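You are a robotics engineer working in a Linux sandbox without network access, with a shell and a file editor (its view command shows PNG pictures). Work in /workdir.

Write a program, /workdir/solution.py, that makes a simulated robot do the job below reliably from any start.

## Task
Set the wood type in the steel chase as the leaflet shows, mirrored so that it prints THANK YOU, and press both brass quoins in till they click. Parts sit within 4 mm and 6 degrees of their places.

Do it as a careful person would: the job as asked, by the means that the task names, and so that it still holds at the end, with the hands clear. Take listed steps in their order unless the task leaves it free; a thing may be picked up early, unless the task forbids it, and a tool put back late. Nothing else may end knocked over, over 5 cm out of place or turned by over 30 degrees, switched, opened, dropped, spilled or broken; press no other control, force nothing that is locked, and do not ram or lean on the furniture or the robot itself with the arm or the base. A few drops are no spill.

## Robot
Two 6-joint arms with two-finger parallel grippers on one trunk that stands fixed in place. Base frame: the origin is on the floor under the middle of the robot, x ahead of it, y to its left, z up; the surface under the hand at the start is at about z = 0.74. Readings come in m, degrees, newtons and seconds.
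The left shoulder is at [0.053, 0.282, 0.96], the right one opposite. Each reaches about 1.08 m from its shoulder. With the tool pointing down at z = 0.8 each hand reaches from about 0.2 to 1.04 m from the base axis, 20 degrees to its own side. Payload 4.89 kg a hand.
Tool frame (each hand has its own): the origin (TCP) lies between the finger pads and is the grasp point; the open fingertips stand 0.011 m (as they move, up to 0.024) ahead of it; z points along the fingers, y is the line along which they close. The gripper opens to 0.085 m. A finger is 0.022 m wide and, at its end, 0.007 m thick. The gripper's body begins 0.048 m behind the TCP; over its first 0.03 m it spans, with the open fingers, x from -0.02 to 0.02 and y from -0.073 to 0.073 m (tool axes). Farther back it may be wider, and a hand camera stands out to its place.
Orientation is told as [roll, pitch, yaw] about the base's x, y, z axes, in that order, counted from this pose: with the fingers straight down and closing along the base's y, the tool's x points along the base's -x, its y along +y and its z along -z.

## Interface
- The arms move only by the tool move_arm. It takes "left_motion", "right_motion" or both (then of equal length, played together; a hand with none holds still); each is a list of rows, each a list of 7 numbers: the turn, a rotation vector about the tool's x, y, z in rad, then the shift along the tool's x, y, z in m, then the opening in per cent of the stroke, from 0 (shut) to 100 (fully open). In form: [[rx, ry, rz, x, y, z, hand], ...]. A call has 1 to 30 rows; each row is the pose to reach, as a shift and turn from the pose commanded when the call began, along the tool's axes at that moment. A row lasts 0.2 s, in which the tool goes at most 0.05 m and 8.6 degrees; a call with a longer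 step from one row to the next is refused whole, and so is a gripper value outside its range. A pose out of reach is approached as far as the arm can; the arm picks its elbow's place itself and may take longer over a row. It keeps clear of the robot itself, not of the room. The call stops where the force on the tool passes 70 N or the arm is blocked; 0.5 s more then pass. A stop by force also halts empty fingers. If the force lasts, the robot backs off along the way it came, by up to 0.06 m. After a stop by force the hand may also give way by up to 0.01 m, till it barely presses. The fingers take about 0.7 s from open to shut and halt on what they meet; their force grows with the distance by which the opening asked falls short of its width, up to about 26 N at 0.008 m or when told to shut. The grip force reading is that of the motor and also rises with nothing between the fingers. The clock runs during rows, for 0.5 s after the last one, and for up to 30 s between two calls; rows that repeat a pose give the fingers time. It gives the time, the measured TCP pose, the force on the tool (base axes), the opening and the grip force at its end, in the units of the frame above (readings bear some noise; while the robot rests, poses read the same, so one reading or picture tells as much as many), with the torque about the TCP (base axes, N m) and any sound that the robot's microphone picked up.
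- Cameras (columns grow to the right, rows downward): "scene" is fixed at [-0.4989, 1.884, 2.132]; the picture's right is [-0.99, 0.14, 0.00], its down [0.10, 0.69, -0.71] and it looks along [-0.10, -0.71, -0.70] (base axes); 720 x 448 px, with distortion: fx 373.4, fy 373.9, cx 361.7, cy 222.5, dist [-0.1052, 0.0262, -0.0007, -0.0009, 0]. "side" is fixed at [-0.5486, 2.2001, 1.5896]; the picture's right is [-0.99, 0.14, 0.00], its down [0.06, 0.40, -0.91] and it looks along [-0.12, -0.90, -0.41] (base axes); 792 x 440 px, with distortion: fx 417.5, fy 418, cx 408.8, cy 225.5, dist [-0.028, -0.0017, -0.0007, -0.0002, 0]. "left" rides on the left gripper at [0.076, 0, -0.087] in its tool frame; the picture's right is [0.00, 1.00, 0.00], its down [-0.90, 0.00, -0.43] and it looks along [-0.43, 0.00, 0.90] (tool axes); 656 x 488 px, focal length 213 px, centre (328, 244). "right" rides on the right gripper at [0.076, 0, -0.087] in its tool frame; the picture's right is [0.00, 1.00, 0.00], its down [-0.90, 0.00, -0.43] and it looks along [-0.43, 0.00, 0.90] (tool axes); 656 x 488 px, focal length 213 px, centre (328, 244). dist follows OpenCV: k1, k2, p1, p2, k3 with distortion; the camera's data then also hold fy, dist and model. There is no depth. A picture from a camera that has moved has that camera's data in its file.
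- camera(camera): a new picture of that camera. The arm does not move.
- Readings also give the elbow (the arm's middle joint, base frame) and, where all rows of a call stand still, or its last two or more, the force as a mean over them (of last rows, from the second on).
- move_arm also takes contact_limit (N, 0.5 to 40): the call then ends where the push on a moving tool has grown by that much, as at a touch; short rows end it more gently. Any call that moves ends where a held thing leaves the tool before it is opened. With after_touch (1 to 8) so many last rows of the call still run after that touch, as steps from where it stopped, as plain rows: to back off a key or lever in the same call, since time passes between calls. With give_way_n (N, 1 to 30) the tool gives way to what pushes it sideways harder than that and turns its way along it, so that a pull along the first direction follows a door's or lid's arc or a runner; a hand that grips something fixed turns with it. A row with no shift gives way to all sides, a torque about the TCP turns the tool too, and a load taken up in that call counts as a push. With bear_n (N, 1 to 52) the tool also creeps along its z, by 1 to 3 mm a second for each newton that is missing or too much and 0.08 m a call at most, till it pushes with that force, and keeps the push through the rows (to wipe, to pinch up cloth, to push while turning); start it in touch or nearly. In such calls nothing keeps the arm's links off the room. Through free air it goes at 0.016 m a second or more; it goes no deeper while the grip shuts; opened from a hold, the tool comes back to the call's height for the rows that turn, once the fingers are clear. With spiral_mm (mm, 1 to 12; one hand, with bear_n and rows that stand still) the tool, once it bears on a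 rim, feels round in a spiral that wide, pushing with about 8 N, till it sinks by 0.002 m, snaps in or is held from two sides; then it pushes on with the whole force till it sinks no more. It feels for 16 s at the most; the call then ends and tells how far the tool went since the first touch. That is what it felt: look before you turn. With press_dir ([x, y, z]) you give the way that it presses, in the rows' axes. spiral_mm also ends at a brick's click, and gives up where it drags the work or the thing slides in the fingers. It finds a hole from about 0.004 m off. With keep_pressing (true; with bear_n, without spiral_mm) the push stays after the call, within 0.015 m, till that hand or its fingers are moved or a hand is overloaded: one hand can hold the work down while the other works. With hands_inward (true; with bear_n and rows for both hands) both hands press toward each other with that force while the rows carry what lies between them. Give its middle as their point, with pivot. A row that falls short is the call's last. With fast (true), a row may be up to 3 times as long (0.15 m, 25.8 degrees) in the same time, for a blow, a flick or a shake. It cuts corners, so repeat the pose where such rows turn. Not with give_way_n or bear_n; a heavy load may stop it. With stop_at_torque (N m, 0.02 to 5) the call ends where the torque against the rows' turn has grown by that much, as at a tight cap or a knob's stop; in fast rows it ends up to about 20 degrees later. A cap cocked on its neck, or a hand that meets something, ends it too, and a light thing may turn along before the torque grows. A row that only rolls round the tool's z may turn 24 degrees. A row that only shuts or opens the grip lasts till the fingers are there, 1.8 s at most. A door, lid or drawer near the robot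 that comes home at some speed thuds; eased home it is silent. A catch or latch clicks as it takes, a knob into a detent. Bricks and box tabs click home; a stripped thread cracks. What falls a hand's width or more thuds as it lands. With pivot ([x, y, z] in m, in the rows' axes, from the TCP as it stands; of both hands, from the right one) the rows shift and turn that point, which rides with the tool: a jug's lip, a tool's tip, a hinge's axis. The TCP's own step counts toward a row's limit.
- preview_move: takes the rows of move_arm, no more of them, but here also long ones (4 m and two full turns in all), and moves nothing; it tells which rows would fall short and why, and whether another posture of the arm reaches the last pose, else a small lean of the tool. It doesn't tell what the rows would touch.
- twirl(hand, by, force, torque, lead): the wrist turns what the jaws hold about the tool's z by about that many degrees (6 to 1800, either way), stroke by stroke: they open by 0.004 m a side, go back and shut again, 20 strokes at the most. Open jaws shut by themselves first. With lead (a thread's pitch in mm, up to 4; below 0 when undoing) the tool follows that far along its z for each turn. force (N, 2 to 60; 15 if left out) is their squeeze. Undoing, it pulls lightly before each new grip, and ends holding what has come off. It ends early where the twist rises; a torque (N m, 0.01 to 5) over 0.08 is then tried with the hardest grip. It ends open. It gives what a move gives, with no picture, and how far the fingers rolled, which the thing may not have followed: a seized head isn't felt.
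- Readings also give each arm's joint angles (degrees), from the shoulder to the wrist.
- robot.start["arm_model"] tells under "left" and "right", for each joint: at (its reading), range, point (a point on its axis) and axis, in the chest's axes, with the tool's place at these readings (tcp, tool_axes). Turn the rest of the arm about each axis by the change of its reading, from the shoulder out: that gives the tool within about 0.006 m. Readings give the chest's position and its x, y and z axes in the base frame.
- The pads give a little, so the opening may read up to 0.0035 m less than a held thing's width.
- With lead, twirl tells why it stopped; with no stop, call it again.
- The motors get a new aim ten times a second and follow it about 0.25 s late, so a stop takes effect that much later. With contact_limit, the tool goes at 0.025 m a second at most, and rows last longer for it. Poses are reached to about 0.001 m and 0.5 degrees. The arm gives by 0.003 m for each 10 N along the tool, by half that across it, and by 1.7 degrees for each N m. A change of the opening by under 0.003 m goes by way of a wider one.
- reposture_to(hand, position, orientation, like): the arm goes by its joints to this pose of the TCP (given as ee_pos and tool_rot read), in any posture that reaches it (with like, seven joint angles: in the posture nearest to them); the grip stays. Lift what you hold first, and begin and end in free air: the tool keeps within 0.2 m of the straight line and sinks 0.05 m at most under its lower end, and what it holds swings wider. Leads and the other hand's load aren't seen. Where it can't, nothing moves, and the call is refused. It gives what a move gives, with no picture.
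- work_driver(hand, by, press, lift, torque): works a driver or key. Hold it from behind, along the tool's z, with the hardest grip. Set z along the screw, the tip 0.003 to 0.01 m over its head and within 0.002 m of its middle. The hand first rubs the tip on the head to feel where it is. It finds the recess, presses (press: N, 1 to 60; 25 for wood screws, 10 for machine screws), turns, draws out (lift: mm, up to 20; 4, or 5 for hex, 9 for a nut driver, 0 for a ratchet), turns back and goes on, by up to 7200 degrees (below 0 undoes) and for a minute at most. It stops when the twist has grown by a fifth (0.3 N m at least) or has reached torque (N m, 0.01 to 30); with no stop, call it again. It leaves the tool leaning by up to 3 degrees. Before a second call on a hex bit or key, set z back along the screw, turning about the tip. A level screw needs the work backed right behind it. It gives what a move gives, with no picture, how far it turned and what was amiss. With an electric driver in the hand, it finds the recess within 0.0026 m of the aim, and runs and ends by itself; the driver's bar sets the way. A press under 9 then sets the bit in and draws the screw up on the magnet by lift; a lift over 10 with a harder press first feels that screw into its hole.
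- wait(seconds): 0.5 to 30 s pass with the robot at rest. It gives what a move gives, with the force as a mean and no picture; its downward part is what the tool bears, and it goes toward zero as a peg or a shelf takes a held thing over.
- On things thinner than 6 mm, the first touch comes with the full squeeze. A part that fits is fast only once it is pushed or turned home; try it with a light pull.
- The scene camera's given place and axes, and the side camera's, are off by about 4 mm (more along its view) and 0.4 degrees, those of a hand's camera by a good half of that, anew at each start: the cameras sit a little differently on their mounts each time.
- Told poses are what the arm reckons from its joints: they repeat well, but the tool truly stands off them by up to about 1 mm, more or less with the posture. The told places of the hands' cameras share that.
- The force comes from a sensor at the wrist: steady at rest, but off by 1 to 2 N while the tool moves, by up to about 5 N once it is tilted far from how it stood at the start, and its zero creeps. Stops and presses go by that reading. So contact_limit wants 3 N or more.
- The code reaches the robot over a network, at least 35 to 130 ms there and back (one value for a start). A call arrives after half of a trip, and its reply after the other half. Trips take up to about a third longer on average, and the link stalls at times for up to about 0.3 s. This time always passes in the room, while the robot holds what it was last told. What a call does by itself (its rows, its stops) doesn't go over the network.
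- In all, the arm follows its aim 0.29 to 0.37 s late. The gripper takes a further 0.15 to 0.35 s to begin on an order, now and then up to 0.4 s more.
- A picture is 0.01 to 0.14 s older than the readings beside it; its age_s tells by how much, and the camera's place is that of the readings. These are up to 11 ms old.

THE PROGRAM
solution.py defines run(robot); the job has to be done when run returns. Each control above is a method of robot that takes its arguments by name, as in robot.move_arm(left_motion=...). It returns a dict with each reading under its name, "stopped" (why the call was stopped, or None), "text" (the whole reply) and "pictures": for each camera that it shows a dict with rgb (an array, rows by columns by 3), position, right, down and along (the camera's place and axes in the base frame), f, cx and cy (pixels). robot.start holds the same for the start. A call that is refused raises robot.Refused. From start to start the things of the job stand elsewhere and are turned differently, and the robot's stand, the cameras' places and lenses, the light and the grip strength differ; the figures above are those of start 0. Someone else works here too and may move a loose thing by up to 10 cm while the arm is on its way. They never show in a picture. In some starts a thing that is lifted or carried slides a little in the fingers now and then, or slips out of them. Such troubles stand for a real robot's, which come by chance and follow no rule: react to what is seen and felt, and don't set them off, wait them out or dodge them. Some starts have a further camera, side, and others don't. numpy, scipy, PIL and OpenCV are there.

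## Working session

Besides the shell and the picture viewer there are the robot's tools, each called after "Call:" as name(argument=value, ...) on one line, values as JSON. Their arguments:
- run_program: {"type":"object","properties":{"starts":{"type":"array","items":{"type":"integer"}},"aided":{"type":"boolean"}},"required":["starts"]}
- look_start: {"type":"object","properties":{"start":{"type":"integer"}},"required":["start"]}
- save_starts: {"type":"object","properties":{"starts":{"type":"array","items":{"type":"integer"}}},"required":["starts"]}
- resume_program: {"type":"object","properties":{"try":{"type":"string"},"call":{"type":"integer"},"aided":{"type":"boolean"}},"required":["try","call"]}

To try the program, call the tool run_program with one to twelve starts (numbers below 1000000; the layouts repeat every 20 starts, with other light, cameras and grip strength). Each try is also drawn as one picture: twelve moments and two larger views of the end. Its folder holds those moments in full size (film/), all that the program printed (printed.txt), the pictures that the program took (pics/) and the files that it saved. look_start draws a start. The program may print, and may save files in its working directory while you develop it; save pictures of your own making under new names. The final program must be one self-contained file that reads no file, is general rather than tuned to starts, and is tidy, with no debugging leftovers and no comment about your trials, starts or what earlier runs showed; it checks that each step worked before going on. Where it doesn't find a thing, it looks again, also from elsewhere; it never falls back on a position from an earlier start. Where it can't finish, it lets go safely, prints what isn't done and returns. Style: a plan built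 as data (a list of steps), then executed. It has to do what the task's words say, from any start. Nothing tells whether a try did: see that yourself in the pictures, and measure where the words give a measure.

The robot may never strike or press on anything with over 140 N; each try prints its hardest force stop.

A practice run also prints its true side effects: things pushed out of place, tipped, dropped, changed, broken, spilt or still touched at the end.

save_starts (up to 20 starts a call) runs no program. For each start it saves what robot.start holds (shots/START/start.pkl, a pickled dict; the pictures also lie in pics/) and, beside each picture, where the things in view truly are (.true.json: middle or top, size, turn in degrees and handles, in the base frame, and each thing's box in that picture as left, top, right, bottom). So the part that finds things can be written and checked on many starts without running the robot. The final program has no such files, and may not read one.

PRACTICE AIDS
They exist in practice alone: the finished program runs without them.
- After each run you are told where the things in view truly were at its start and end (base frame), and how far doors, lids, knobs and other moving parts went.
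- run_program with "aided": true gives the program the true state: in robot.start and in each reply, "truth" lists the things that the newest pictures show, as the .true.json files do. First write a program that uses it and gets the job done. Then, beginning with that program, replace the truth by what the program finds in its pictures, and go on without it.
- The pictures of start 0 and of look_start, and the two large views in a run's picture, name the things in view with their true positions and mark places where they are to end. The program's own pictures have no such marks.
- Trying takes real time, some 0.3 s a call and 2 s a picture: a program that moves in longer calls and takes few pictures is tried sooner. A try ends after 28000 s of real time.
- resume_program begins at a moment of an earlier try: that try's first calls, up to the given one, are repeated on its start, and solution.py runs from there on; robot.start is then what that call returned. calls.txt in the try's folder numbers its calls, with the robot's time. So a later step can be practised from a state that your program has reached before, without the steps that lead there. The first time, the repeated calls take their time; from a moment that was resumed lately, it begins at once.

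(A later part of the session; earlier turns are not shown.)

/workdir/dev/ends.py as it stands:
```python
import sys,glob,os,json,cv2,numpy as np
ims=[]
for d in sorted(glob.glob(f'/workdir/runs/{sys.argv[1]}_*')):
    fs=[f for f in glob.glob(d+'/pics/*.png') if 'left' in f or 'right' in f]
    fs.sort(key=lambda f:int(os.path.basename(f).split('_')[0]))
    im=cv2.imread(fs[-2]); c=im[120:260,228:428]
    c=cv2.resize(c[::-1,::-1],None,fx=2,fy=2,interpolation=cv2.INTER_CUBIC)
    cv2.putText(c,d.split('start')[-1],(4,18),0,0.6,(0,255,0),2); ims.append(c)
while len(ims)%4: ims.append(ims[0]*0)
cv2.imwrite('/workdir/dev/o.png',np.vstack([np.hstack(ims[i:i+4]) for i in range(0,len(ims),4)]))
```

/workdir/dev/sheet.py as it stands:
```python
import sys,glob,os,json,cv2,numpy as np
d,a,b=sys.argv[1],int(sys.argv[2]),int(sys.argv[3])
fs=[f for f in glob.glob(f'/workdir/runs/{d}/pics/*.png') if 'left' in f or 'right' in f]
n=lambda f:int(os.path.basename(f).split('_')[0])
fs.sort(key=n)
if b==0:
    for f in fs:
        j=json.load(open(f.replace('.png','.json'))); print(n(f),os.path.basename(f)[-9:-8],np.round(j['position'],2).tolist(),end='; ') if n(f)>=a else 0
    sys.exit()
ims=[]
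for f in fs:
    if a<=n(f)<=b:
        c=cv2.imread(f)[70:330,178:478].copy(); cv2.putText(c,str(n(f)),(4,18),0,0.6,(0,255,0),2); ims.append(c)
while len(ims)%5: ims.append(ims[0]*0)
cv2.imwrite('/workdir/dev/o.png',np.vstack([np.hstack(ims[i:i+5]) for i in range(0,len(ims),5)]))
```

View /workdir/dev/o.png

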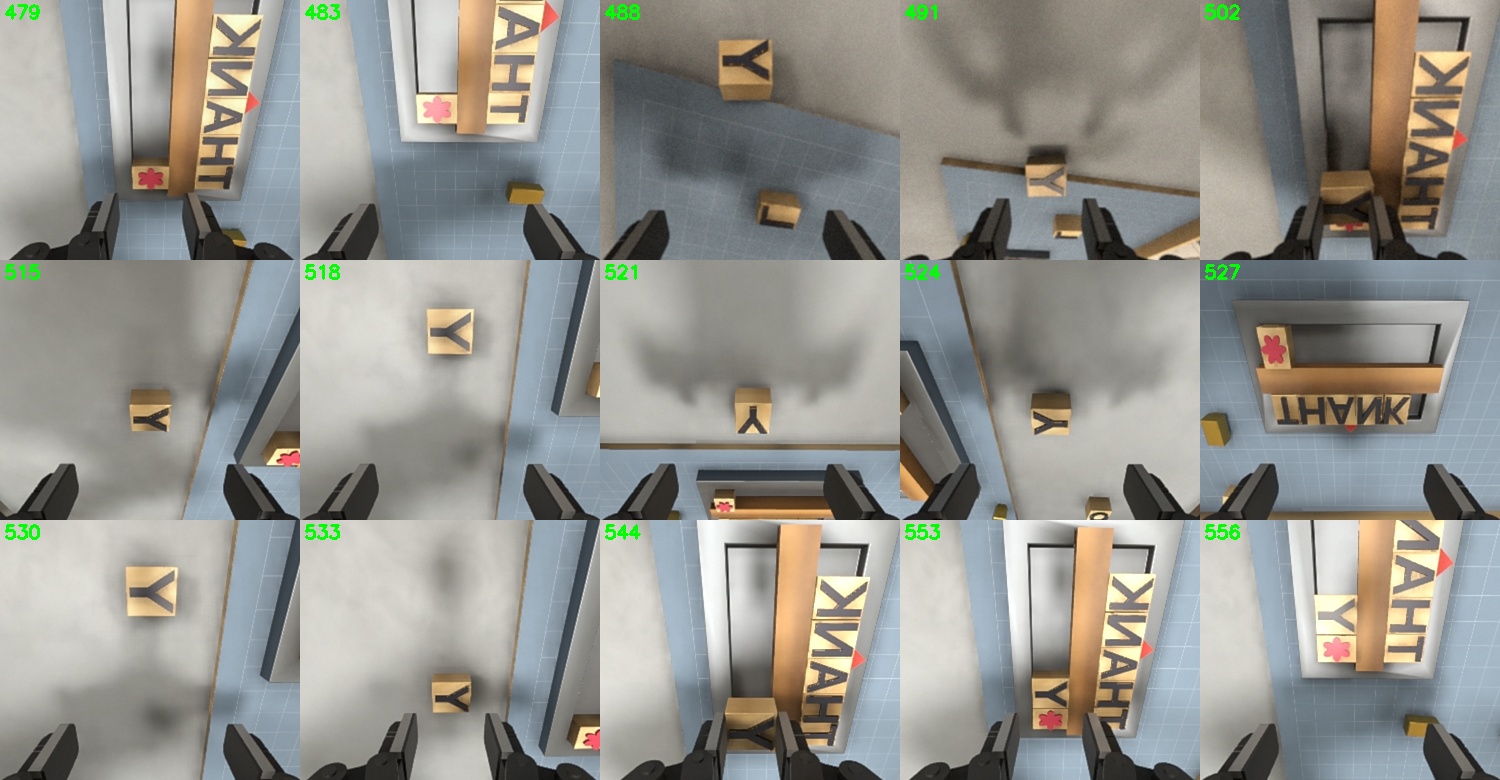

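Call:
run_program(starts=[112,113,114,115,116,117,118,119,128,129,121,122])

```text
start 112: the program ran to its end; ended at 738 s after 673 calls; force stops 0; side effects: none; picture: runs/028_start112/film.png
truly, at the start (base frame, m): spacing bar middle [0.697, 0.005, 0.758], turned -87.0 degrees; letter t block middle [0.63, 0.089, 0.761], turned 163.0 degrees; letter h block middle [0.453, -0.153, 0.761], turned 101.0 degrees; letter a block middle [0.391, 0.185, 0.752], turned -140.0 degrees; letter n block middle [0.71, 0.24, 0.761], turned -15.0 degrees; letter k block middle [0.669, 0.157, 0.761], turned 19.0 degrees; flower type block middle [0.367, 0.032, 0.752], turned -46.0 degrees; letter y block middle [0.521, 0.318, 0.752], turned 73.0 degrees; letter o block middle [0.531, 0.117, 0.761], turned 10.0 degrees; letter u block middle [0.548, -0.206, 0.761], turned -82.0 degrees; flower type block middle [0.521, -0.28, 0.761], turned 90.0 degrees; brass quoin middle [0.454, 0.317, 0.75], turned -75.0 degrees; brass quoin middle [0.703, -0.119, 0.759], turned -146.0 degrees; letter e block middle [0.659, -0.225, 0.761], turned 86.0 degrees; letter l block middle [0.579, 0.225, 0.761], turned -85.0 degrees; steel chase middle [0.539, 0.0, 0.756], turned -90.0 degrees
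truly, at the end (base frame, m): spacing bar middle [0.539, 0.0, 0.763], turned 90.0 degrees; letter t block middle [0.565, -0.057, 0.766], turned -90.0 degrees; letter h block middle [0.565, -0.034, 0.766], turned -90.0 degrees; letter a block middle [0.565, -0.008, 0.766], turned -90.0 degrees; letter n block middle [0.566, 0.017, 0.766], turned -90.0 degrees; letter k block middle [0.566, 0.04, 0.766], turned -90.0 degrees; flower type block middle [0.513, -0.058, 0.766], turned -90.0 degrees; letter y block middle [0.513, -0.035, 0.766], turned -90.0 degrees; letter o block middle [0.513, -0.007, 0.766], turned 90.0 degrees; letter u block middle [0.513, 0.019, 0.766], turned -90.0 degrees; flower type block middle [0.513, 0.042, 0.766], turned 90.0 degrees; brass quoin middle [0.513, 0.061, 0.765], turned 90.0 degrees; brass quoin middle [0.566, 0.061, 0.765], turned -90.0 degrees; letter l block middle [0.579, 0.225, 0.761], turned -85.0 degrees; letter e block middle [0.659, -0.225, 0.761], turned 86.0 degrees
Setback at 'lay the spacing bar': the bar is not where it was
Setback at 'put in the far quoin': the part slipped out of the fingers
THANK YOU is set and both quoins have clicked.

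start 113: the program ran to its end; ended at 1212 s after 1030 calls; force stops 0; side effects: none; picture: runs/028_start113/film.png
truly, at the start (base frame, m): spacing bar middle [0.697, 0.055, 0.758], turned -87.0 degrees; letter t block middle [0.523, -0.126, 0.761], turned -83.0 degrees; letter h block middle [0.475, -0.276, 0.752], turned 21.0 degrees; letter a block middle [0.65, 0.162, 0.761], turned -21.0 degrees; letter n block middle [0.576, 0.379, 0.752], turned -57.0 degrees; letter k block middle [0.575, 0.232, 0.761], turned 100.0 degrees; flower type block middle [0.379, 0.124, 0.752], turned 165.0 degrees; letter y block middle [0.689, 0.305, 0.761], turned 72.0 degrees; letter o block middle [0.424, 0.136, 0.752], turned 72.0 degrees; letter u block middle [0.349, -0.05, 0.752], turned 95.0 degrees; flower type block middle [0.7, -0.072, 0.761], turned -56.0 degrees; brass quoin middle [0.425, 0.19, 0.748], turned -152.0 degrees; brass quoin middle [0.59, -0.168, 0.759], turned 90.0 degrees; letter l block middle [0.579, 0.275, 0.761], turned -85.0 degrees; letter e block middle [0.659, -0.175, 0.761], turned 86.0 degrees; steel chase middle [0.539, 0.05, 0.756], turned -90.0 degrees
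truly, at the end (base frame, m): spacing bar middle [0.539, 0.05, 0.763], turned 90.0 degrees; letter t block middle [0.566, -0.008, 0.766], turned -90.0 degrees; letter h block middle [0.566, 0.016, 0.766], turned -90.0 degrees; letter a block middle [0.566, 0.042, 0.766], turned -90.0 degrees; letter n block middle [0.566, 0.067, 0.766], turned 90.0 degrees; letter k block middle [0.566, 0.09, 0.766], turned -90.0 degrees; flower type block middle [0.513, -0.009, 0.766], turned 90.0 degrees; letter y block middle [0.513, 0.015, 0.766], turned -90.0 degrees; letter o block middle [0.513, 0.043, 0.766], turned 90.0 degrees; letter u block middle [0.513, 0.069, 0.766], turned -90.0 degrees; flower type block middle [0.513, 0.092, 0.766], turned 90.0 degrees; brass quoin middle [0.513, 0.111, 0.765], turned -89.0 degrees; brass quoin middle [0.566, 0.111, 0.765], turned -90.0 degrees; letter l block middle [0.579, 0.275, 0.761], turned -85.0 degrees; letter e block middle [0.659, -0.175, 0.761], turned 86.0 degrees
Setback at 'set the U': the part slipped out of the fingers
Setback at 'set the U': the part slipped out of the fingers
THANK YOU is set and both quoins have clicked.

start 114: the program ran to its end; ended at 756 s after 690 calls; force stops 0; side effects: none; picture: runs/028_start114/film.png
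truly, at the start (base frame, m): spacing bar middle [0.644, 0.188, 0.758], turned -174.0 degrees; letter t block middle [0.612, -0.392, 0.761], turned 73.0 degrees; letter h block middle [0.412, -0.084, 0.752], turned -112.0 degrees; letter a block middle [0.719, 0.122, 0.761], turned -11.0 degrees; letter n block middle [0.527, 0.094, 0.761], turned 109.0 degrees; letter k block middle [0.455, 0.113, 0.761], turned 144.0 degrees; flower type block middle [0.34, -0.073, 0.752], turned -119.0 degrees; letter y block middle [0.508, 0.195, 0.761], turned -15.0 degrees; letter o block middle [0.424, 0.053, 0.752], turned -51.0 degrees; letter u block middle [0.463, -0.223, 0.761], turned 75.0 degrees; flower type block middle [0.688, -0.204, 0.761], turned -148.0 degrees; brass quoin middle [0.374, 0.059, 0.75], turned 22.0 degrees; brass quoin middle [0.451, -0.175, 0.759], turned -19.0 degrees; letter e block middle [0.659, -0.325, 0.761], turned 86.0 degrees; letter l block middle [0.579, 0.125, 0.761], turned -85.0 degrees; steel chase middle [0.539, -0.1, 0.756], turned -90.0 degrees
truly, at the end (base frame, m): spacing bar middle [0.54, -0.1, 0.763], turned 89.0 degrees; letter t block middle [0.566, -0.157, 0.766], turned -90.0 degrees; letter h block middle [0.566, -0.134, 0.766], turned -90.0 degrees; letter a block middle [0.567, -0.108, 0.766], turned -90.0 degrees; letter n block middle [0.567, -0.083, 0.766], turned 90.0 degrees; letter k block middle [0.567, -0.059, 0.766], turned -90.0 degrees; flower type block middle [0.513, -0.158, 0.766], turned -90.0 degrees; letter y block middle [0.513, -0.135, 0.766], turned -90.0 degrees; letter o block middle [0.514, -0.107, 0.766], turned -90.0 degrees; letter u block middle [0.514, -0.081, 0.766], turned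 -90.0 degrees; flower type block middle [0.514, -0.058, 0.766], turned -91.0 degrees; brass quoin middle [0.514, -0.039, 0.765], turned 90.0 degrees; brass quoin middle [0.567, -0.039, 0.765], turned 90.0 degrees; letter l block middle [0.579, 0.125, 0.761], turned -85.0 degrees; letter e block middle [0.659, -0.325, 0.761], turned 86.0 degrees
Setback at 'set the T': the part slipped out of the fingers
Setback at 'set the K': the fingers did not close on the K as they should
THANK YOU is set and both quoins have clicked.

start 115: the program ran to its end; ended at 740 s after 643 calls; force stops 0; side effects: none; picture: runs/028_start115/film.png
truly, at the start (base frame, m): spacing bar middle [0.697, 0.005, 0.758], turned -87.0 degrees; letter t block middle [0.713, -0.1, 0.761], turned -109.0 degrees; letter h block middle [0.34, -0.126, 0.752], turned 159.0 degrees; letter a block middle [0.36, 0.062, 0.752], turned 97.0 degrees; letter n block middle [0.386, -0.035, 0.752], turned -42.0 degrees; letter k block middle [0.649, 0.251, 0.761], turned 144.0 degrees; flower type block middle [0.461, -0.314, 0.756], turned 21.0 degrees; letter y block middle [0.584, 0.18, 0.761], turned -32.0 degrees; letter o block middle [0.517, 0.182, 0.761], turned -76.0 degrees; letter u block middle [0.492, -0.204, 0.761], turned 101.0 degrees; flower type block middle [0.642, -0.073, 0.761], turned -21.0 degrees; brass quoin middle [0.588, 0.279, 0.759], turned 66.0 degrees; brass quoin middle [0.641, -0.283, 0.759], turned 87.0 degrees; letter l block middle [0.579, 0.225, 0.761], turned -85.0 degrees; letter e block middle [0.659, -0.225, 0.761], turned 86.0 degrees; greeting work board middle [0.599, 0.0, 0.755], turned -90.0 degrees
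truly, at the end (base frame, m): spacing bar middle [0.539, -0.002, 0.763], turned 90.0 degrees; letter t block middle [0.566, -0.06, 0.766], turned -90.0 degrees; letter h block middle [0.566, -0.036, 0.766], turned -90.0 degrees; letter a block middle [0.566, -0.01, 0.766], turned -90.0 degrees; letter n block middle [0.566, 0.016, 0.766], turned 91.0 degrees; letter k block middle [0.565, 0.039, 0.766], turned -90.0 degrees; flower type block middle [0.513, -0.061, 0.766], turned 90.0 degrees; letter y block middle [0.513, -0.037, 0.766], turned -89.0 degrees; letter o block middle [0.513, -0.009, 0.766], turned -90.0 degrees; letter u block middle [0.513, 0.017, 0.766], turned -89.0 degrees; flower type block middle [0.513, 0.04, 0.766], turned 91.0 degrees; brass quoin middle [0.565, 0.059, 0.765], turned -89.0 degrees; brass quoin middle [0.513, 0.059, 0.765], turned -89.0 degrees; letter l block middle [0.579, 0.225, 0.761], turned -85.0 degrees; letter e block middle [0.659, -0.225, 0.761], turned 86.0 degrees
THANK YOU is set and both quoins have clicked.

start 116: the program ran to its end; ended at 613 s after 577 calls; force stops 0; side effects: none; picture: runs/028_start116/film.png
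truly, at the start (base frame, m): spacing bar middle [0.697, 0.005, 0.758], turned -87.0 degrees; letter t block middle [0.649, -0.029, 0.761], turned 180.0 degrees; letter h block middle [0.594, -0.268, 0.761], turned -12.0 degrees; letter a block middle [0.616, -0.17, 0.761], turned 36.0 degrees; letter n block middle [0.61, 0.167, 0.761], turned -111.0 degrees; letter k block middle [0.682, 0.291, 0.761], turned -126.0 degrees; flower type block middle [0.568, -0.35, 0.752], turned -11.0 degrees; letter y block middle [0.439, 0.178, 0.757], turned -26.0 degrees; letter o block middle [0.662, -0.114, 0.761], turned -177.0 degrees; letter u block middle [0.388, -0.091, 0.752], turned 140.0 degrees; flower type block middle [0.713, -0.104, 0.761], turned -20.0 degrees; brass quoin middle [0.461, 0.264, 0.759], turned -126.0 degrees; brass quoin middle [0.377, -0.01, 0.75], turned -18.0 degrees; letter l block middle [0.579, 0.225, 0.761], turned -85.0 degrees; letter e block middle [0.659, -0.225, 0.761], turned 86.0 degrees; steel chase middle [0.539, 0.0, 0.756], turned -90.0 degrees
truly, at the end (base frame, m): spacing bar middle [0.539, 0.0, 0.763], turned 90.0 degrees; letter t block middle [0.566, -0.058, 0.766], turned -90.0 degrees; letter h block middle [0.566, -0.035, 0.766], turned -90.0 degrees; letter a block middle [0.566, -0.008, 0.766], turned -90.0 degrees; letter n block middle [0.566, 0.017, 0.766], turned -90.0 degrees; letter k block middle [0.566, 0.041, 0.766], turned -90.0 degrees; flower type block middle [0.513, -0.059, 0.766], turned -90.0 degrees; letter y block middle [0.513, -0.035, 0.766], turned -90.0 degrees; letter o block middle [0.513, -0.007, 0.766], turned 90.0 degrees; letter u block middle [0.513, 0.019, 0.766], turned -90.0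 degrees; flower type block middle [0.513, 0.042, 0.766], turned -89.0 degrees; brass quoin middle [0.513, 0.061, 0.765], turned -89.0 degrees; brass quoin middle [0.566, 0.061, 0.765], turned 90.0 degrees; letter l block middle [0.579, 0.225, 0.761], turned -85.0 degrees; letter e block middle [0.659, -0.225, 0.761], turned 86.0 degrees
THANK YOU is set and both quoins have clicked.

start 117: the program ran to its end; ended at 821 s after 702 calls; force stops 0; side effects: none; picture: runs/028_start117/film.png
truly, at the start (base frame, m): spacing bar middle [0.429, 0.23, 0.756], turned 24.0 degrees; letter t block middle [0.53, -0.146, 0.761], turned 126.0 degrees; letter h block middle [0.619, -0.315, 0.757], turned 39.0 degrees; letter a block middle [0.724, 0.187, 0.761], turned 86.0 degrees; letter n block middle [0.637, 0.172, 0.761], turned 173.0 degrees; letter k block middle [0.358, 0.135, 0.752], turned 171.0 degrees; flower type block middle [0.434, -0.201, 0.756], turned 102.0 degrees; letter y block middle [0.474, 0.314, 0.757], turned 134.0 degrees; letter o block middle [0.354, -0.04, 0.752], turned 129.0 degrees; letter u block middle [0.645, -0.079, 0.761], turned -168.0 degrees; flower type block middle [0.428, -0.058, 0.75], turned -13.0 degrees; brass quoin middle [0.425, -0.108, 0.748], turned 172.0 degrees; brass quoin middle [0.631, 0.091, 0.759], turned -162.0 degrees; letter l block middle [0.579, 0.225, 0.761], turned -85.0 degrees; letter e block middle [0.659, -0.225, 0.761], turned 86.0 degrees; steel chase middle [0.539, 0.0, 0.756], turned -90.0 degrees
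truly, at the end (base frame, m): spacing bar middle [0.54, 0.0, 0.763], turned -90.0 degrees; letter t block middle [0.566, -0.058, 0.766], turned -90.0 degrees; letter h block middle [0.566, -0.034, 0.766], turned -90.0 degrees; letter a block middle [0.566, -0.008, 0.766], turned -90.0 degrees; letter n block middle [0.566, 0.017, 0.766], turned 90.0 degrees; letter k block middle [0.566, 0.04, 0.766], turned -90.0 degrees; flower type block middle [0.513, -0.059, 0.766], turned -90.0 degrees; letter y block middle [0.513, -0.035, 0.766], turned -90.0 degrees; letter o block middle [0.513, -0.007, 0.766], turned -90.0 degrees; letter u block middle [0.513, 0.019, 0.766], turned -90.0 degrees; flower type block middle [0.513, 0.041, 0.766], turned 90.0 degrees; brass quoin middle [0.513, 0.061, 0.765], turned -90.0 degrees; brass quoin middle [0.566, 0.061, 0.765], turned -90.0 degrees; letter l block middle [0.579, 0.225, 0.761], turned -85.0 degrees; letter e block middle [0.659, -0.225, 0.761], turned 86.0 degrees
THANK YOU is set and both quoins have clicked.

start 118: the program ran to its end; ended at 741 s after 661 calls; force stops 0; side effects: none; picture: runs/028_start118/film.png
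truly, at the start (base frame, m): spacing bar middle [0.68, -0.037, 0.758], turned -130.0 degrees; letter t block middle [0.561, -0.12, 0.761], turned 18.0 degrees; letter h block middle [0.63, -0.319, 0.756], turned -16.0 degrees; letter a block middle [0.434, 0.033, 0.756], turned 153.0 degrees; letter n block middle [0.542, 0.285, 0.761], turned 83.0 degrees; letter k block middle [0.473, 0.137, 0.761], turned 89.0 degrees; flower type block middle [0.394, -0.033, 0.752], turned -106.0 degrees; letter y block middle [0.502, 0.365, 0.752], turned -72.0 degrees; letter o block middle [0.412, -0.177, 0.752], turned 110.0 degrees; letter u block middle [0.507, -0.318, 0.756], turned 164.0 degrees; flower type block middle [0.46, -0.325, 0.75], turned -108.0 degrees; brass quoin middle [0.361, 0.076, 0.75], turned 66.0 degrees; brass quoin middle [0.585, 0.117, 0.759], turned 20.0 degrees; letter e block middle [0.659, -0.225, 0.761], turned 86.0 degrees; letter l block middle [0.579, 0.225, 0.761], turned -85.0 degrees; steel chase middle [0.539, 0.0, 0.756], turned -90.0 degrees
truly, at the end (base frame, m): spacing bar middle [0.539, 0.0, 0.763], turned 90.0 degrees; letter t block middle [0.565, -0.058, 0.766], turned -90.0 degrees; letter h block middle [0.565, -0.034, 0.766], turned -90.0 degrees; letter a block middle [0.565, -0.009, 0.766], turned -90.0 degrees; letter n block middle [0.565, 0.017, 0.766], turned 90.0 degrees; letter k block middle [0.565, 0.041, 0.766], turned -90.0 degrees; flower type block middle [0.513, -0.059, 0.766], turned -90.0 degrees; letter y block middle [0.513, -0.035, 0.766], turned -90.0 degrees; letter o block middle [0.513, -0.008, 0.766], turned 90.0 degrees; letter u block middle [0.513, 0.018, 0.766], turned -90.0 degrees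; flower type block middle [0.512, 0.042, 0.766], turned 90.0 degrees; brass quoin middle [0.565, 0.061, 0.765], turned 90.0 degrees; brass quoin middle [0.513, 0.061, 0.765], turned 90.0 degrees; letter l block middle [0.579, 0.225, 0.761], turned -85.0 degrees; letter e block middle [0.659, -0.225, 0.761], turned 86.0 degrees
Setback at 'put in the far quoin': the part slipped out of the fingers
THANK YOU is set and both quoins have clicked.

start 119: the program ran to its end; ended at 781 s after 703 calls; force stops 0; side effects: none; picture: runs/028_start119/film.png
truly, at the start (base frame, m): spacing bar middle [0.687, 0.04, 0.758], turned 100.0 degrees; letter t block middle [0.45, 0.099, 0.761], turned 5.0 degrees; letter h block middle [0.51, -0.192, 0.761], turned 79.0 degrees; letter a block middle [0.605, -0.144, 0.761], turned 79.0 degrees; letter n block middle [0.664, -0.103, 0.761], turned 54.0 degrees; letter k block middle [0.663, 0.2, 0.761], turned -108.0 degrees; flower type block middle [0.572, -0.282, 0.761], turned -10.0 degrees; letter y block middle [0.434, 0.222, 0.756], turned -111.0 degrees; letter o block middle [0.585, 0.284, 0.761], turned -129.0 degrees; letter u block middle [0.476, 0.155, 0.761], turned 123.0 degrees; flower type block middle [0.4, -0.185, 0.752], turned -41.0 degrees; brass quoin middle [0.724, 0.196, 0.759], turned 154.0 degrees; brass quoin middle [0.537, 0.264, 0.759], turned -85.0 degrees; letter e block middle [0.659, -0.225, 0.761], turned 86.0 degrees; letter l block middle [0.579, 0.225, 0.761], turned -85.0 degrees; steel chase middle [0.539, 0.0, 0.756], turned -90.0 degrees
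truly, at the end (base frame, m): spacing bar middle [0.539, 0.0, 0.763], turned -90.0 degrees; letter t block middle [0.565, -0.058, 0.766], turned -90.0 degrees; letter h block middle [0.565, -0.034, 0.766], turned -90.0 degrees; letter a block middle [0.565, -0.008, 0.766], turned -90.0 degrees; letter n block middle [0.565, 0.017, 0.766], turned 90.0 degrees; letter k block middle [0.565, 0.041, 0.766], turned -90.0 degrees; flower type block middle [0.513, 0.042, 0.766], turned -90.0 degrees; letter y block middle [0.513, -0.035, 0.766], turned -90.0 degrees; letter o block middle [0.512, -0.007, 0.766], turned -90.0 degrees; letter u block middle [0.513, 0.019, 0.766], turned -90.0 degrees; flower type block middle [0.513, -0.059, 0.766], turned -90.0 degrees; brass quoin middle [0.512, 0.061, 0.765], turned -90.0 degrees; brass quoin middle [0.565, 0.061, 0.765], turned 90.0 degrees; letter l block middle [0.579, 0.225, 0.761], turned -85.0 degrees; letter e block middle [0.659, -0.225, 0.761], turned 86.0 degrees
Setback at 'set the K': the K is not where it was
THANK YOU is set and both quoins have clicked.

start 128: the program ran to its end; ended at 883 s after 785 calls; force stops 0; side effects: none; picture: runs/028_start128/film.png
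truly, at the start (base frame, m): spacing bar middle [0.697, 0.005, 0.758], turned -87.0 degrees; letter t block middle [0.591, -0.327, 0.751], turned -35.0 degrees; letter h block middle [0.653, -0.135, 0.761], turned 176.0 degrees; letter a block middle [0.549, -0.123, 0.761], turned 30.0 degrees; letter n block middle [0.367, -0.015, 0.752], turned -49.0 degrees; letter k block middle [0.514, 0.371, 0.752], turned -6.0 degrees; flower type block middle [0.463, -0.281, 0.761], turned 37.0 degrees; letter y block middle [0.63, 0.369, 0.752], turned -118.0 degrees; letter o block middle [0.636, 0.26, 0.761], turned -56.0 degrees; letter u block middle [0.717, 0.145, 0.761], turned -148.0 degrees; flower type block middle [0.438, -0.176, 0.757], turned -123.0 degrees; brass quoin middle [0.41, 0.053, 0.75], turned -1.0 degrees; brass quoin middle [0.699, -0.105, 0.759], turned 108.0 degrees; letter l block middle [0.579, 0.225, 0.761], turned -85.0 degrees; greeting work board middle [0.599, 0.0, 0.755], turned -90.0 degrees; steel chase middle [0.539, 0.0, 0.756], turned -90.0 degrees
truly, at the end (base frame, m): spacing bar middle [0.54, 0.0, 0.763], turned 90.0 degrees; letter t block middle [0.567, -0.058, 0.766], turned -90.0 degrees; letter h block middle [0.567, -0.034, 0.766], turned -90.0 degrees; letter a block middle [0.566, -0.008, 0.766], turned -90.0 degrees; letter n block middle [0.566, 0.017, 0.766], turned 90.0 degrees; letter k block middle [0.566, 0.04, 0.766], turned -90.0 degrees; flower type block middle [0.513, -0.059, 0.766], turned 90.0 degrees; letter y block middle [0.513, -0.035, 0.766], turned -90.0 degrees; letter o block middle [0.513, -0.008, 0.766], turned -90.0 degrees; letter u block middle [0.513, 0.019, 0.766], turned -90.0 degrees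; flower type block middle [0.513, 0.042, 0.766], turned -90.0 degrees; brass quoin middle [0.566, 0.061, 0.765], turned -90.0 degrees; brass quoin middle [0.513, 0.061, 0.765], turned -90.0 degrees; letter l block middle [0.579, 0.225, 0.761], turned -85.0 degrees; letter e block middle [0.659, -0.225, 0.761], turned 86.0 degrees
THANK YOU is set and both quoins have clicked.

start 129: the program ran to its end; ended at 873 s after 814 calls; force stops 0; side effects: none; picture: runs/028_start129/film.png
truly, at the start (base frame, m): spacing bar middle [0.711, 0.022, 0.758], turned -96.0 degrees; letter t block middle [0.427, -0.165, 0.751], turned -168.0 degrees; letter h block middle [0.509, -0.331, 0.752], turned 71.0 degrees; letter a block middle [0.674, 0.218, 0.761], turned -114.0 degrees; letter n block middle [0.669, 0.294, 0.761], turned 74.0 degrees; letter k block middle [0.598, 0.293, 0.761], turned 41.0 degrees; flower type block middle [0.636, -0.293, 0.761], turned 94.0 degrees; letter y block middle [0.531, 0.314, 0.756], turned -74.0 degrees; letter o block middle [0.334, 0.138, 0.752], turned -4.0 degrees; letter u block middle [0.578, -0.312, 0.757], turned 56.0 degrees; flower type block middle [0.699, -0.145, 0.761], turned -18.0 degrees; brass quoin middle [0.467, 0.141, 0.759], turned -18.0 degrees; brass quoin middle [0.594, -0.137, 0.759], turned 85.0 degrees; letter e block middle [0.659, -0.225, 0.761], turned 86.0 degrees; letter l block middle [0.579, 0.225, 0.761], turned -85.0 degrees; steel chase middle [0.539, 0.0, 0.756], turned -90.0 degrees
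truly, at the end (base frame, m): spacing bar middle [0.539, 0.0, 0.763], turned 90.0 degrees; letter t block middle [0.566, -0.058, 0.766], turned -90.0 degrees; letter h block middle [0.566, -0.034, 0.766], turned -90.0 degrees; letter a block middle [0.566, -0.008, 0.766], turned -90.0 degrees; letter n block middle [0.566, 0.017, 0.766], turned -89.0 degrees; letter k block middle [0.566, 0.041, 0.766], turned -89.0 degrees; flower type block middle [0.513, -0.059, 0.766], turned 90.0 degrees; letter y block middle [0.513, -0.035, 0.766], turned -90.0 degrees; letter o block middle [0.513, -0.008, 0.766], turned -90.0 degrees; letter u block middle [0.513, 0.019, 0.766], turned -90.0 degrees; flower type block middle [0.513, 0.041, 0.766], turned -90.0 degrees; brass quoin middle [0.513, 0.061, 0.765], turned -90.0 degrees; brass quoin middle [0.566, 0.061, 0.765], turned -91.0 degrees; letter l block middle [0.579, 0.225, 0.761], turned -85.0 degrees; letter e block middle [0.659, -0.225, 0.761], turned 86.0 degrees
Setback at 'set the flower': the part slipped out of the fingers
Setback at 'set the flower': the fingers did not close on the flower as they should
THANK YOU is set and both quoins have clicked.

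start 121: the program ran to its end; ended at 864 s after 726 calls; force stops 0; side effects: none; picture: runs/028_start121/film.png
truly, at the start (base frame, m): spacing bar middle [0.703, -0.055, 0.758], turned -99.0 degrees; letter t block middle [0.479, -0.196, 0.761], turned 139.0 degrees; letter h block middle [0.487, -0.315, 0.756], turned 52.0 degrees; letter a block middle [0.489, 0.151, 0.761], turned -133.0 degrees; letter n block middle [0.542, 0.15, 0.761], turned 15.0 degrees; letter k block middle [0.635, -0.06, 0.761], turned 148.0 degrees; flower type block middle [0.432, -0.126, 0.756], turned -112.0 degrees; letter y block middle [0.426, 0.179, 0.752], turned -88.0 degrees; letter o block middle [0.605, 0.297, 0.761], turned 132.0 degrees; letter u block middle [0.351, 0.006, 0.752], turned 175.0 degrees; flower type block middle [0.415, -0.076, 0.75], turned 27.0 degrees; brass quoin middle [0.554, -0.118, 0.759], turned -113.0 degrees; brass quoin middle [0.619, -0.332, 0.748], turned 66.0 degrees; letter l block middle [0.579, 0.225, 0.761], turned -85.0 degrees; letter e block middle [0.659, -0.225, 0.761], turned 86.0 degrees; steel chase middle [0.539, 0.0, 0.756], turned -90.0 degrees
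truly, at the end (base frame, m): spacing bar middle [0.539, 0.0, 0.763], turned 90.0 degrees; letter t block middle [0.566, -0.058, 0.766], turned -90.0 degrees; letter h block middle [0.566, -0.034, 0.766], turned -90.0 degrees; letter a block middle [0.566, -0.009, 0.766], turned -90.0 degrees; letter n block middle [0.565, 0.016, 0.766], turned 90.0 degrees; letter k block middle [0.565, 0.04, 0.766], turned -90.0 degrees; flower type block middle [0.513, -0.058, 0.766], turned -89.0 degrees; letter y block middle [0.513, -0.035, 0.766], turned -89.0 degrees; letter o block middle [0.513, -0.008, 0.766], turned 91.0 degrees; letter u block middle [0.513, 0.019, 0.766], turned -90.0 degrees; flower type block middle [0.513, 0.042, 0.766], turned 90.0 degrees; brass quoin middle [0.566, 0.061, 0.765], turned -90.0 degrees; brass quoin middle [0.513, 0.061, 0.765], turned 89.0 degrees; letter l block middle [0.579, 0.225, 0.761], turned -85.0 degrees; letter e block middle [0.659, -0.225, 0.761], turned 86.0 degrees
Setback at 'put in the near quoin': the part slipped out of the fingers
THANK YOU is set and both quoins have clicked.

start 122: the program ran to its end; ended at 687 s after 605 calls; force stops 0; side effects: none; picture: runs/028_start122/film.png
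truly, at the start (base frame, m): spacing bar middle [0.6, 0.304, 0.757], turned 19.0 degrees; letter t block middle [0.586, -0.218, 0.761], turned 130.0 degrees; letter h block middle [0.723, -0.125, 0.761], turned 104.0 degrees; letter a block middle [0.7, -0.014, 0.761], turned 90.0 degrees; letter n block middle [0.479, 0.187, 0.761], turned 98.0 degrees; letter k block middle [0.661, 0.098, 0.761], turned -28.0 degrees; flower type block middle [0.37, -0.014, 0.752], turned -72.0 degrees; letter y block middle [0.629, 0.18, 0.761], turned -9.0 degrees; letter o block middle [0.432, -0.119, 0.756], turned -101.0 degrees; letter u block middle [0.6, -0.313, 0.756], turned -9.0 degrees; flower type block middle [0.383, -0.154, 0.752], turned -136.0 degrees; brass quoin middle [0.714, 0.29, 0.759], turned 146.0 degrees; brass quoin middle [0.437, -0.307, 0.75], turned 13.0 degrees; letter l block middle [0.579, 0.225, 0.761], turned -85.0 degrees; steel chase middle [0.539, 0.0, 0.756], turned -90.0 degrees; greeting work board middle [0.599, 0.0, 0.755], turned -90.0 degrees
truly, at the end (base frame, m): spacing bar middle [0.539, 0.0, 0.763], turned -90.0 degrees; letter t block middle [0.566, -0.058, 0.766], turned -90.0 degrees; letter h block middle [0.565, -0.034, 0.766], turned -90.0 degrees; letter a block middle [0.566, -0.008, 0.766], turned -90.0 degrees; letter n block middle [0.565, 0.017, 0.766], turned 90.0 degrees; letter k block middle [0.566, 0.041, 0.766], turned -90.0 degrees; flower type block middle [0.513, -0.058, 0.766], turned -90.0 degrees; letter y block middle [0.513, -0.035, 0.766], turned -90.0 degrees; letter o block middle [0.513, -0.008, 0.766], turned -90.0 degrees; letter u block middle [0.513, 0.019, 0.766], turned -90.0 degrees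; flower type block middle [0.513, 0.042, 0.766], turned 90.0 degrees; brass quoin middle [0.566, 0.061, 0.765], turned 90.0 degrees; brass quoin middle [0.513, 0.061, 0.765], turned 90.0 degrees; letter l block middle [0.579, 0.225, 0.761], turned -85.0 degrees; letter e block middle [0.659, -0.225, 0.761], turned 86.0 degrees
THANK YOU is set and both quoins have clicked.
```

```bash
cd /workdir && python3 dev/ends.py 028 && cp dev/o.png dev/ends.png; md5sum solution.py dev/final_a.py; cat runs/02[78]_*/printed.txt | sed 's/.*: //; s/the [A-Za-z]* \(is not\|met\)/the part \1/; s/\(on\|at\) the [A-Za-z]*/\1 the part/' | sort | uniq -c; grep -l slipped runs/02[78]_*/printed.txt | wc -l; python3 dev/sheet.py 028_start114 270 0 | cut -c1-900; echo; python3 dev/sheet.py 028_start129 400 0 | cut -c1-2000
```

```text
58d53f1c1bb2ae20b33278f8f8c55dce  solution.py
58d53f1c1bb2ae20b33278f8f8c55dce  dev/final_a.py
     24 THANK YOU is set and both quoins have clicked.
      1 something is in the way at the part
      2 the fingers did not close on the part as they should
      5 the part is not where it was
      1 the part met something over its slot
     10 the part slipped out of the fingers
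9
272 _ [0.56, -0.06, 0.93]; 275 _ [0.55, -0.12, 0.93]; 279 _ [0.72, 0.12, 0.91]; 282 _ [0.64, 0.14, 0.92]; 292 _ [0.57, -0.03, 0.91]; 304 _ [0.56, -0.03, 0.93]; 307 _ [0.55, -0.1, 0.93]; 310 _ [0.53, 0.09, 0.91]; 314 _ [0.5, 0.17, 0.92]; 326 _ [0.57, -0.0, 0.91]; 339 _ [0.56, -0.0, 0.93]; 342 _ [0.55, -0.09, 0.94]; 347 _ [0.46, 0.11, 0.91]; 350 _ [0.52, 0.07, 0.92]; 359 _ [0.48, -0.1, 0.94]; 364 _ [0.52, 0.2, 0.88]; 367 _ [0.37, 0.18, 0.88]; 370 _ [0.45, 0.11, 0.91]; 373 _ [0.39, 0.03, 0.88]; 376 _ [0.53, 0.05, 0.91]; 379 _ [0.47, 0.09, 0.92]; 390 _ [0.57, -0.13, 0.91]; 401 _ [0.56, -0.14, 0.93]; 404 _ [0.55, -0.08, 0.93]; 408 _ [0.39, 0.02, 0.87]; 411 _ [0.24, -0.02, 0.87]; 414 _ [0.34, -0.07, 0.9]; 418 _ [0.29, -0.17, 0.87]; 422 _ [0.43, -0.13, 0.87]; 425 _ [0.34, -0.07, 0.9]; 428 _ [0.38, -0.0, 0.91]; 437 _ [0.51, -0.08, 0.91]; 448 _ [0.51, -0.08, 0.93]; 451 _ [0.52, -0.13, 0.93]; 454 

400 _ [0.56, 0.12, 0.93]; 403 _ [0.55, 0.02, 0.93]; 410 r [0.73, -0.24, 0.87]; 413 r [0.63, -0.19, 0.87]; 416 r [0.64, -0.29, 0.91]; 419 r [0.53, -0.3, 0.87]; 422 r [0.64, -0.4, 0.87]; 425 r [0.64, -0.3, 0.91]; 428 r [0.64, -0.37, 0.92]; 442 r [0.64, -0.14, 0.88]; 445 r [0.54, -0.08, 0.88]; 448 r [0.54, -0.19, 0.91]; 452 r [0.43, -0.19, 0.88]; 455 r [0.54, -0.3, 0.88]; 458 r [0.48, -0.0, 0.94]; 462 r [0.57, -0.22, 0.91]; 465 r [0.64, -0.19, 0.92]; 475 r [0.48, -0.0, 0.94]; 479 r [0.67, -0.17, 0.87]; 482 r [0.53, -0.12, 0.87]; 485 r [0.57, -0.22, 0.91]; 488 r [0.47, -0.27, 0.87]; 492 r [0.62, -0.32, 0.87]; 496 r [0.5, -0.25, 0.91]; 499 r [0.57, -0.22, 0.92]; 510 r [0.51, 0.02, 0.91]; 520 r [0.51, 0.02, 0.93]; 523 r [0.52, -0.03, 0.93]; 528 _ [0.53, 0.32, 0.9]; 531 _ [0.49, 0.45, 0.86]; 542 _ [0.51, 0.05, 0.91]; 552 _ [0.51, 0.04, 0.93]; 555 _ [0.52, -0.02, 0.93]; 558 _ [0.33, 0.14, 0.9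]; 561 _ [0.26, 0.14, 0.91]; 569 _ [0.51, 0.07, 0.91]; 580 _ [0.51, 0.07, 0.93]; 583 _ [0.52, -0.0, 0.93]; 588 r [0.63, -0.22, 0.87]; 591 r [0.48, -0.26, 0.87]; 594 r [0.58, -0.31, 0.91]; 597 r [0.53, -0.41, 0.87]; 600 r [0.67, -0.37, 0.87]; 604 r [0.58, -0.31, 0.9]; 607 r [0.54, -0.43, 0.88]; 620 r [0.51, 0.1, 0.91]; 632 r [0.51, 0.1, 0.93]; 635 r [0.52, 0.01, 0.93]; 639 r [0.7, -0.15, 0.91]; 642 r [0.62, -0.12, 0.92]; 654 r [0.51, 0.12, 0.91]; 664 r [0.51, 0.12, 0.93]; 667 r [0.52, 0.03, 0.93]; 670 r [0.54, 0.06, 0.94]; 673 r [0.48, -0.0, 0.94]; 676 r [0.54, -0.06, 0.94]; 682 _ [0.5, 0.24, 0.88]; 685 _ [0.36, 0.18, 0.88]; 688 _ [0.47, 0.14, 0.91]; 691 _ [0.43, 0.04, 0.87]; 696 r [0.61, -0.03, 0.87]; 699 r [0.49, -0.13, 0.87]; 702 r [0.59, -0.14, 0.91]; 705 r [0.58, -0.25, 0.88]; 709 r [0.69, -0.19, 0.87]; 712 r [0.59, -0.14, 0.91]; 715 r [0.59, -0.22, 0.92]; 725 r [0.57, 0.14, 0.91]; 734 r [0.56, 0.14, 0.93]; 737 r [0.55, 0.04, 0.93]; 740 r [0.58, 0.04, 0.94]; 743 r [0.5, 0.04, 0.94]; 747 r [0.49, -0.05, 0.94]; 750 r [0.58, -0.04, 0.94]; 760 r [0.62, -0.03, 0.98]; 763 r [0.46, -0.03, 
```

View /workdir/dev/ends.png

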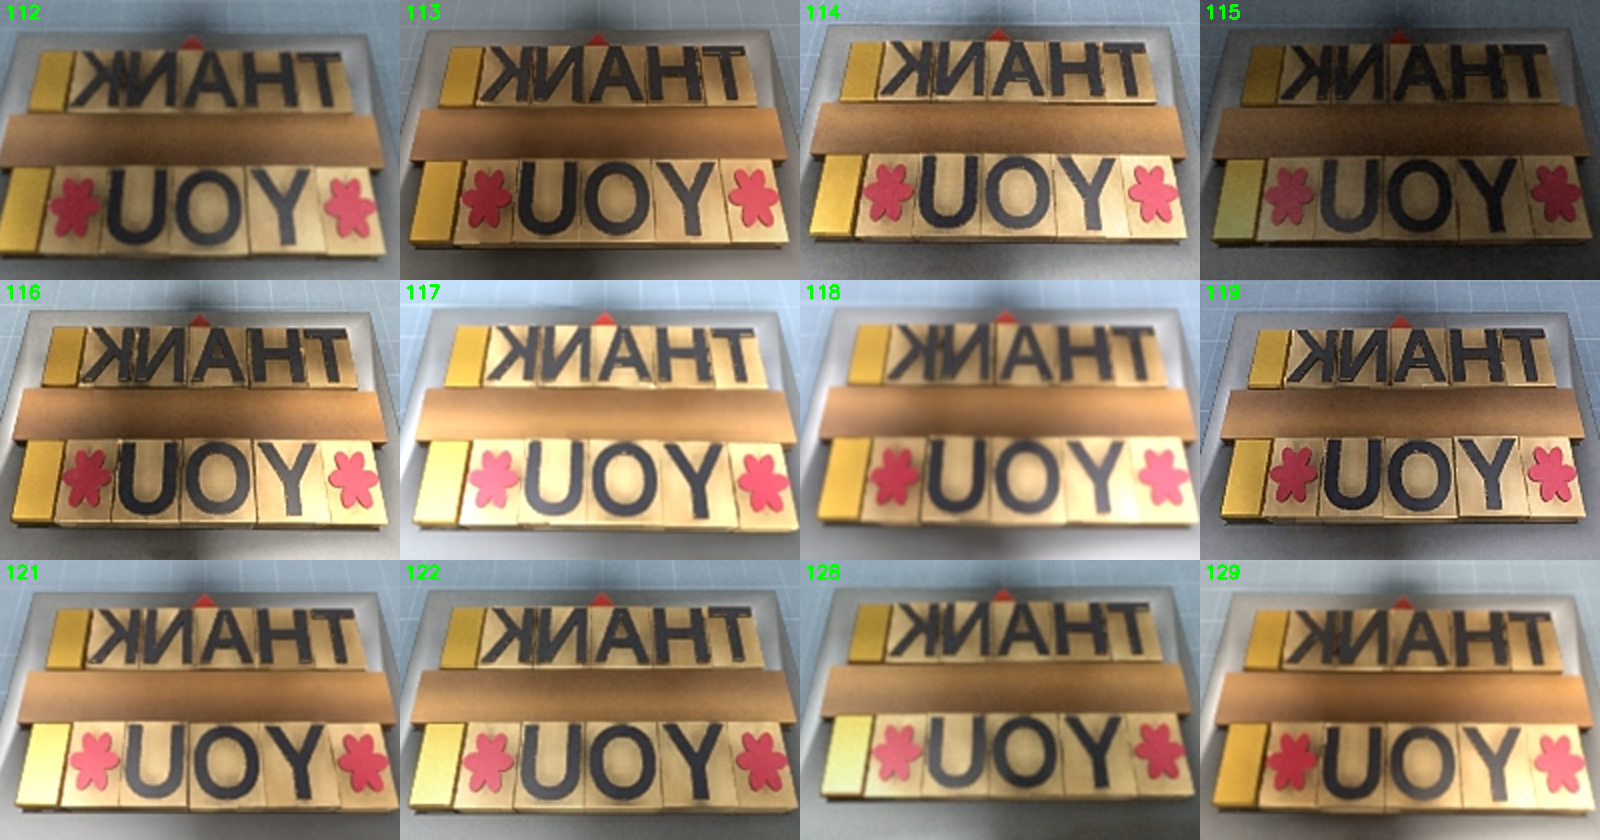

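```bash
cd /workdir && python3 dev/sheet.py 028_start114 347 379 && cp dev/o.png dev/a.png && python3 dev/sheet.py 028_start129 458 499 && python3 -c "
import cv2,numpy as np
cv2.imwrite('dev/o.png',np.vstack([cv2.imread('dev/a.png'),cv2.imread('dev/o.png')]))"
```

```text
(no output)
```

View /workdir/dev/o.png

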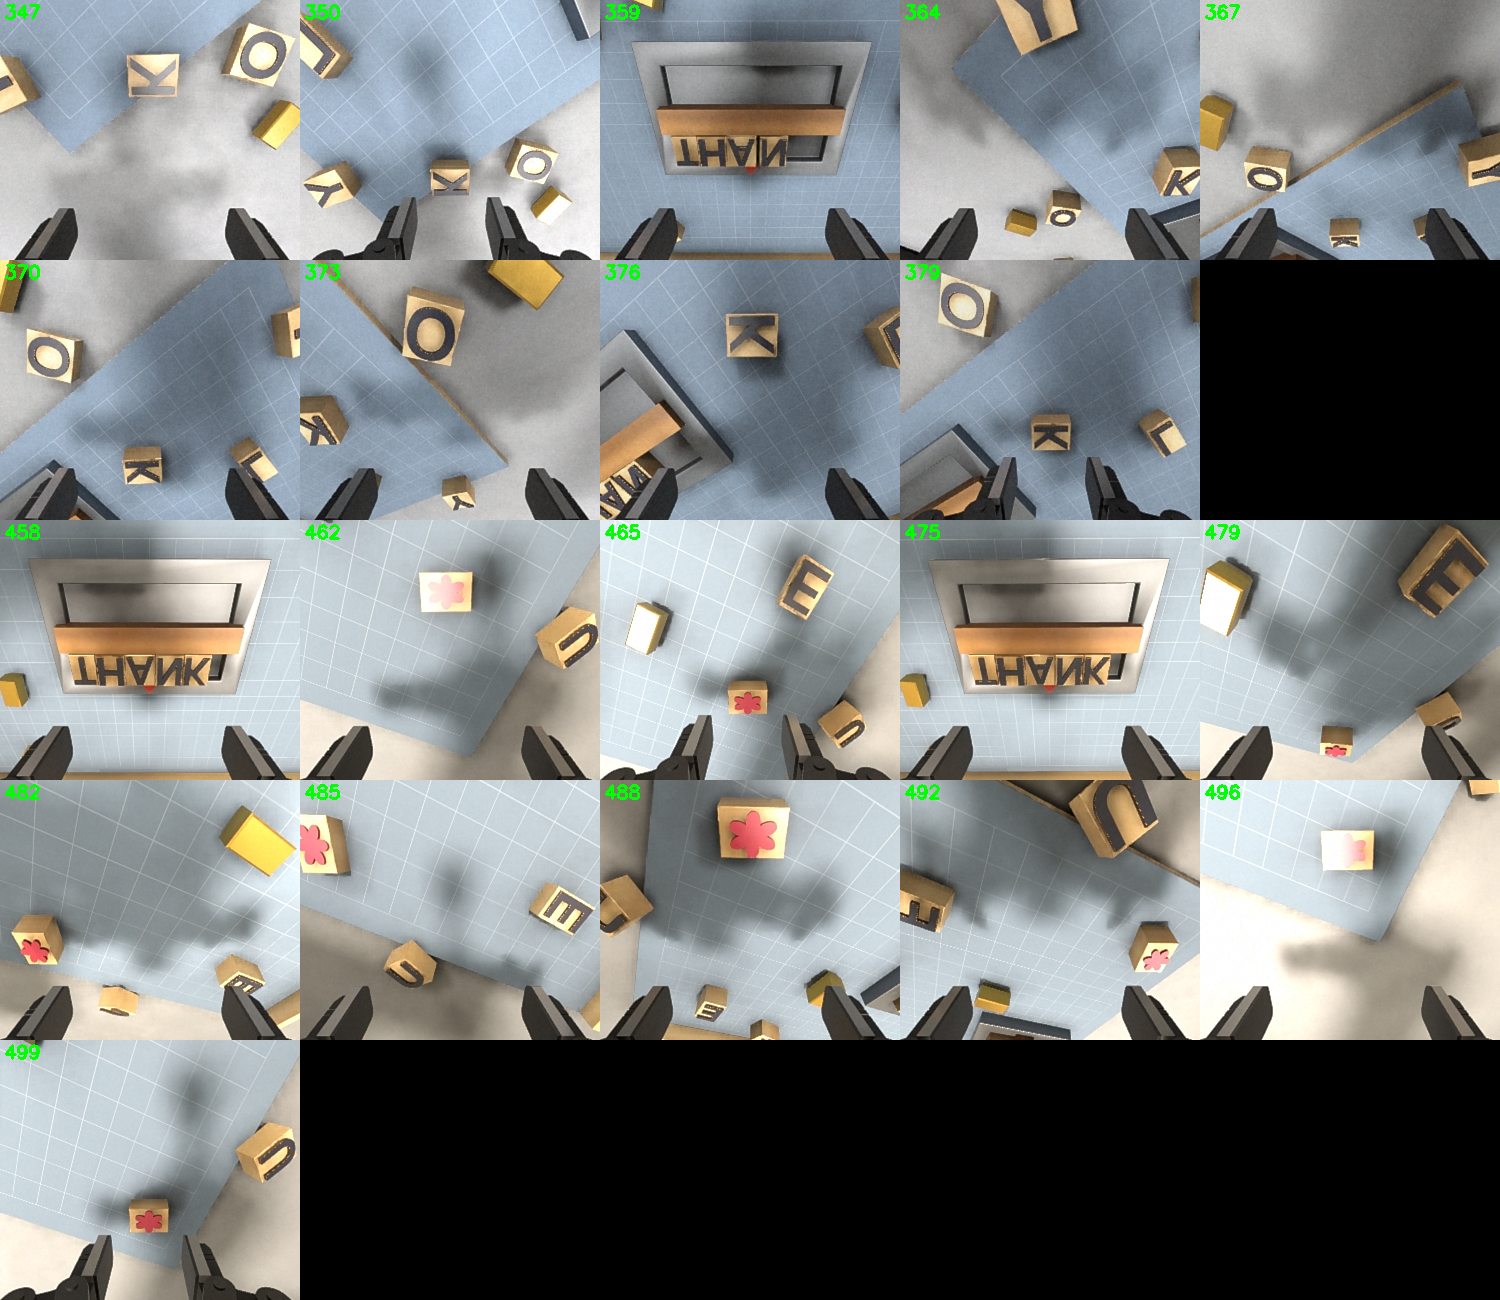

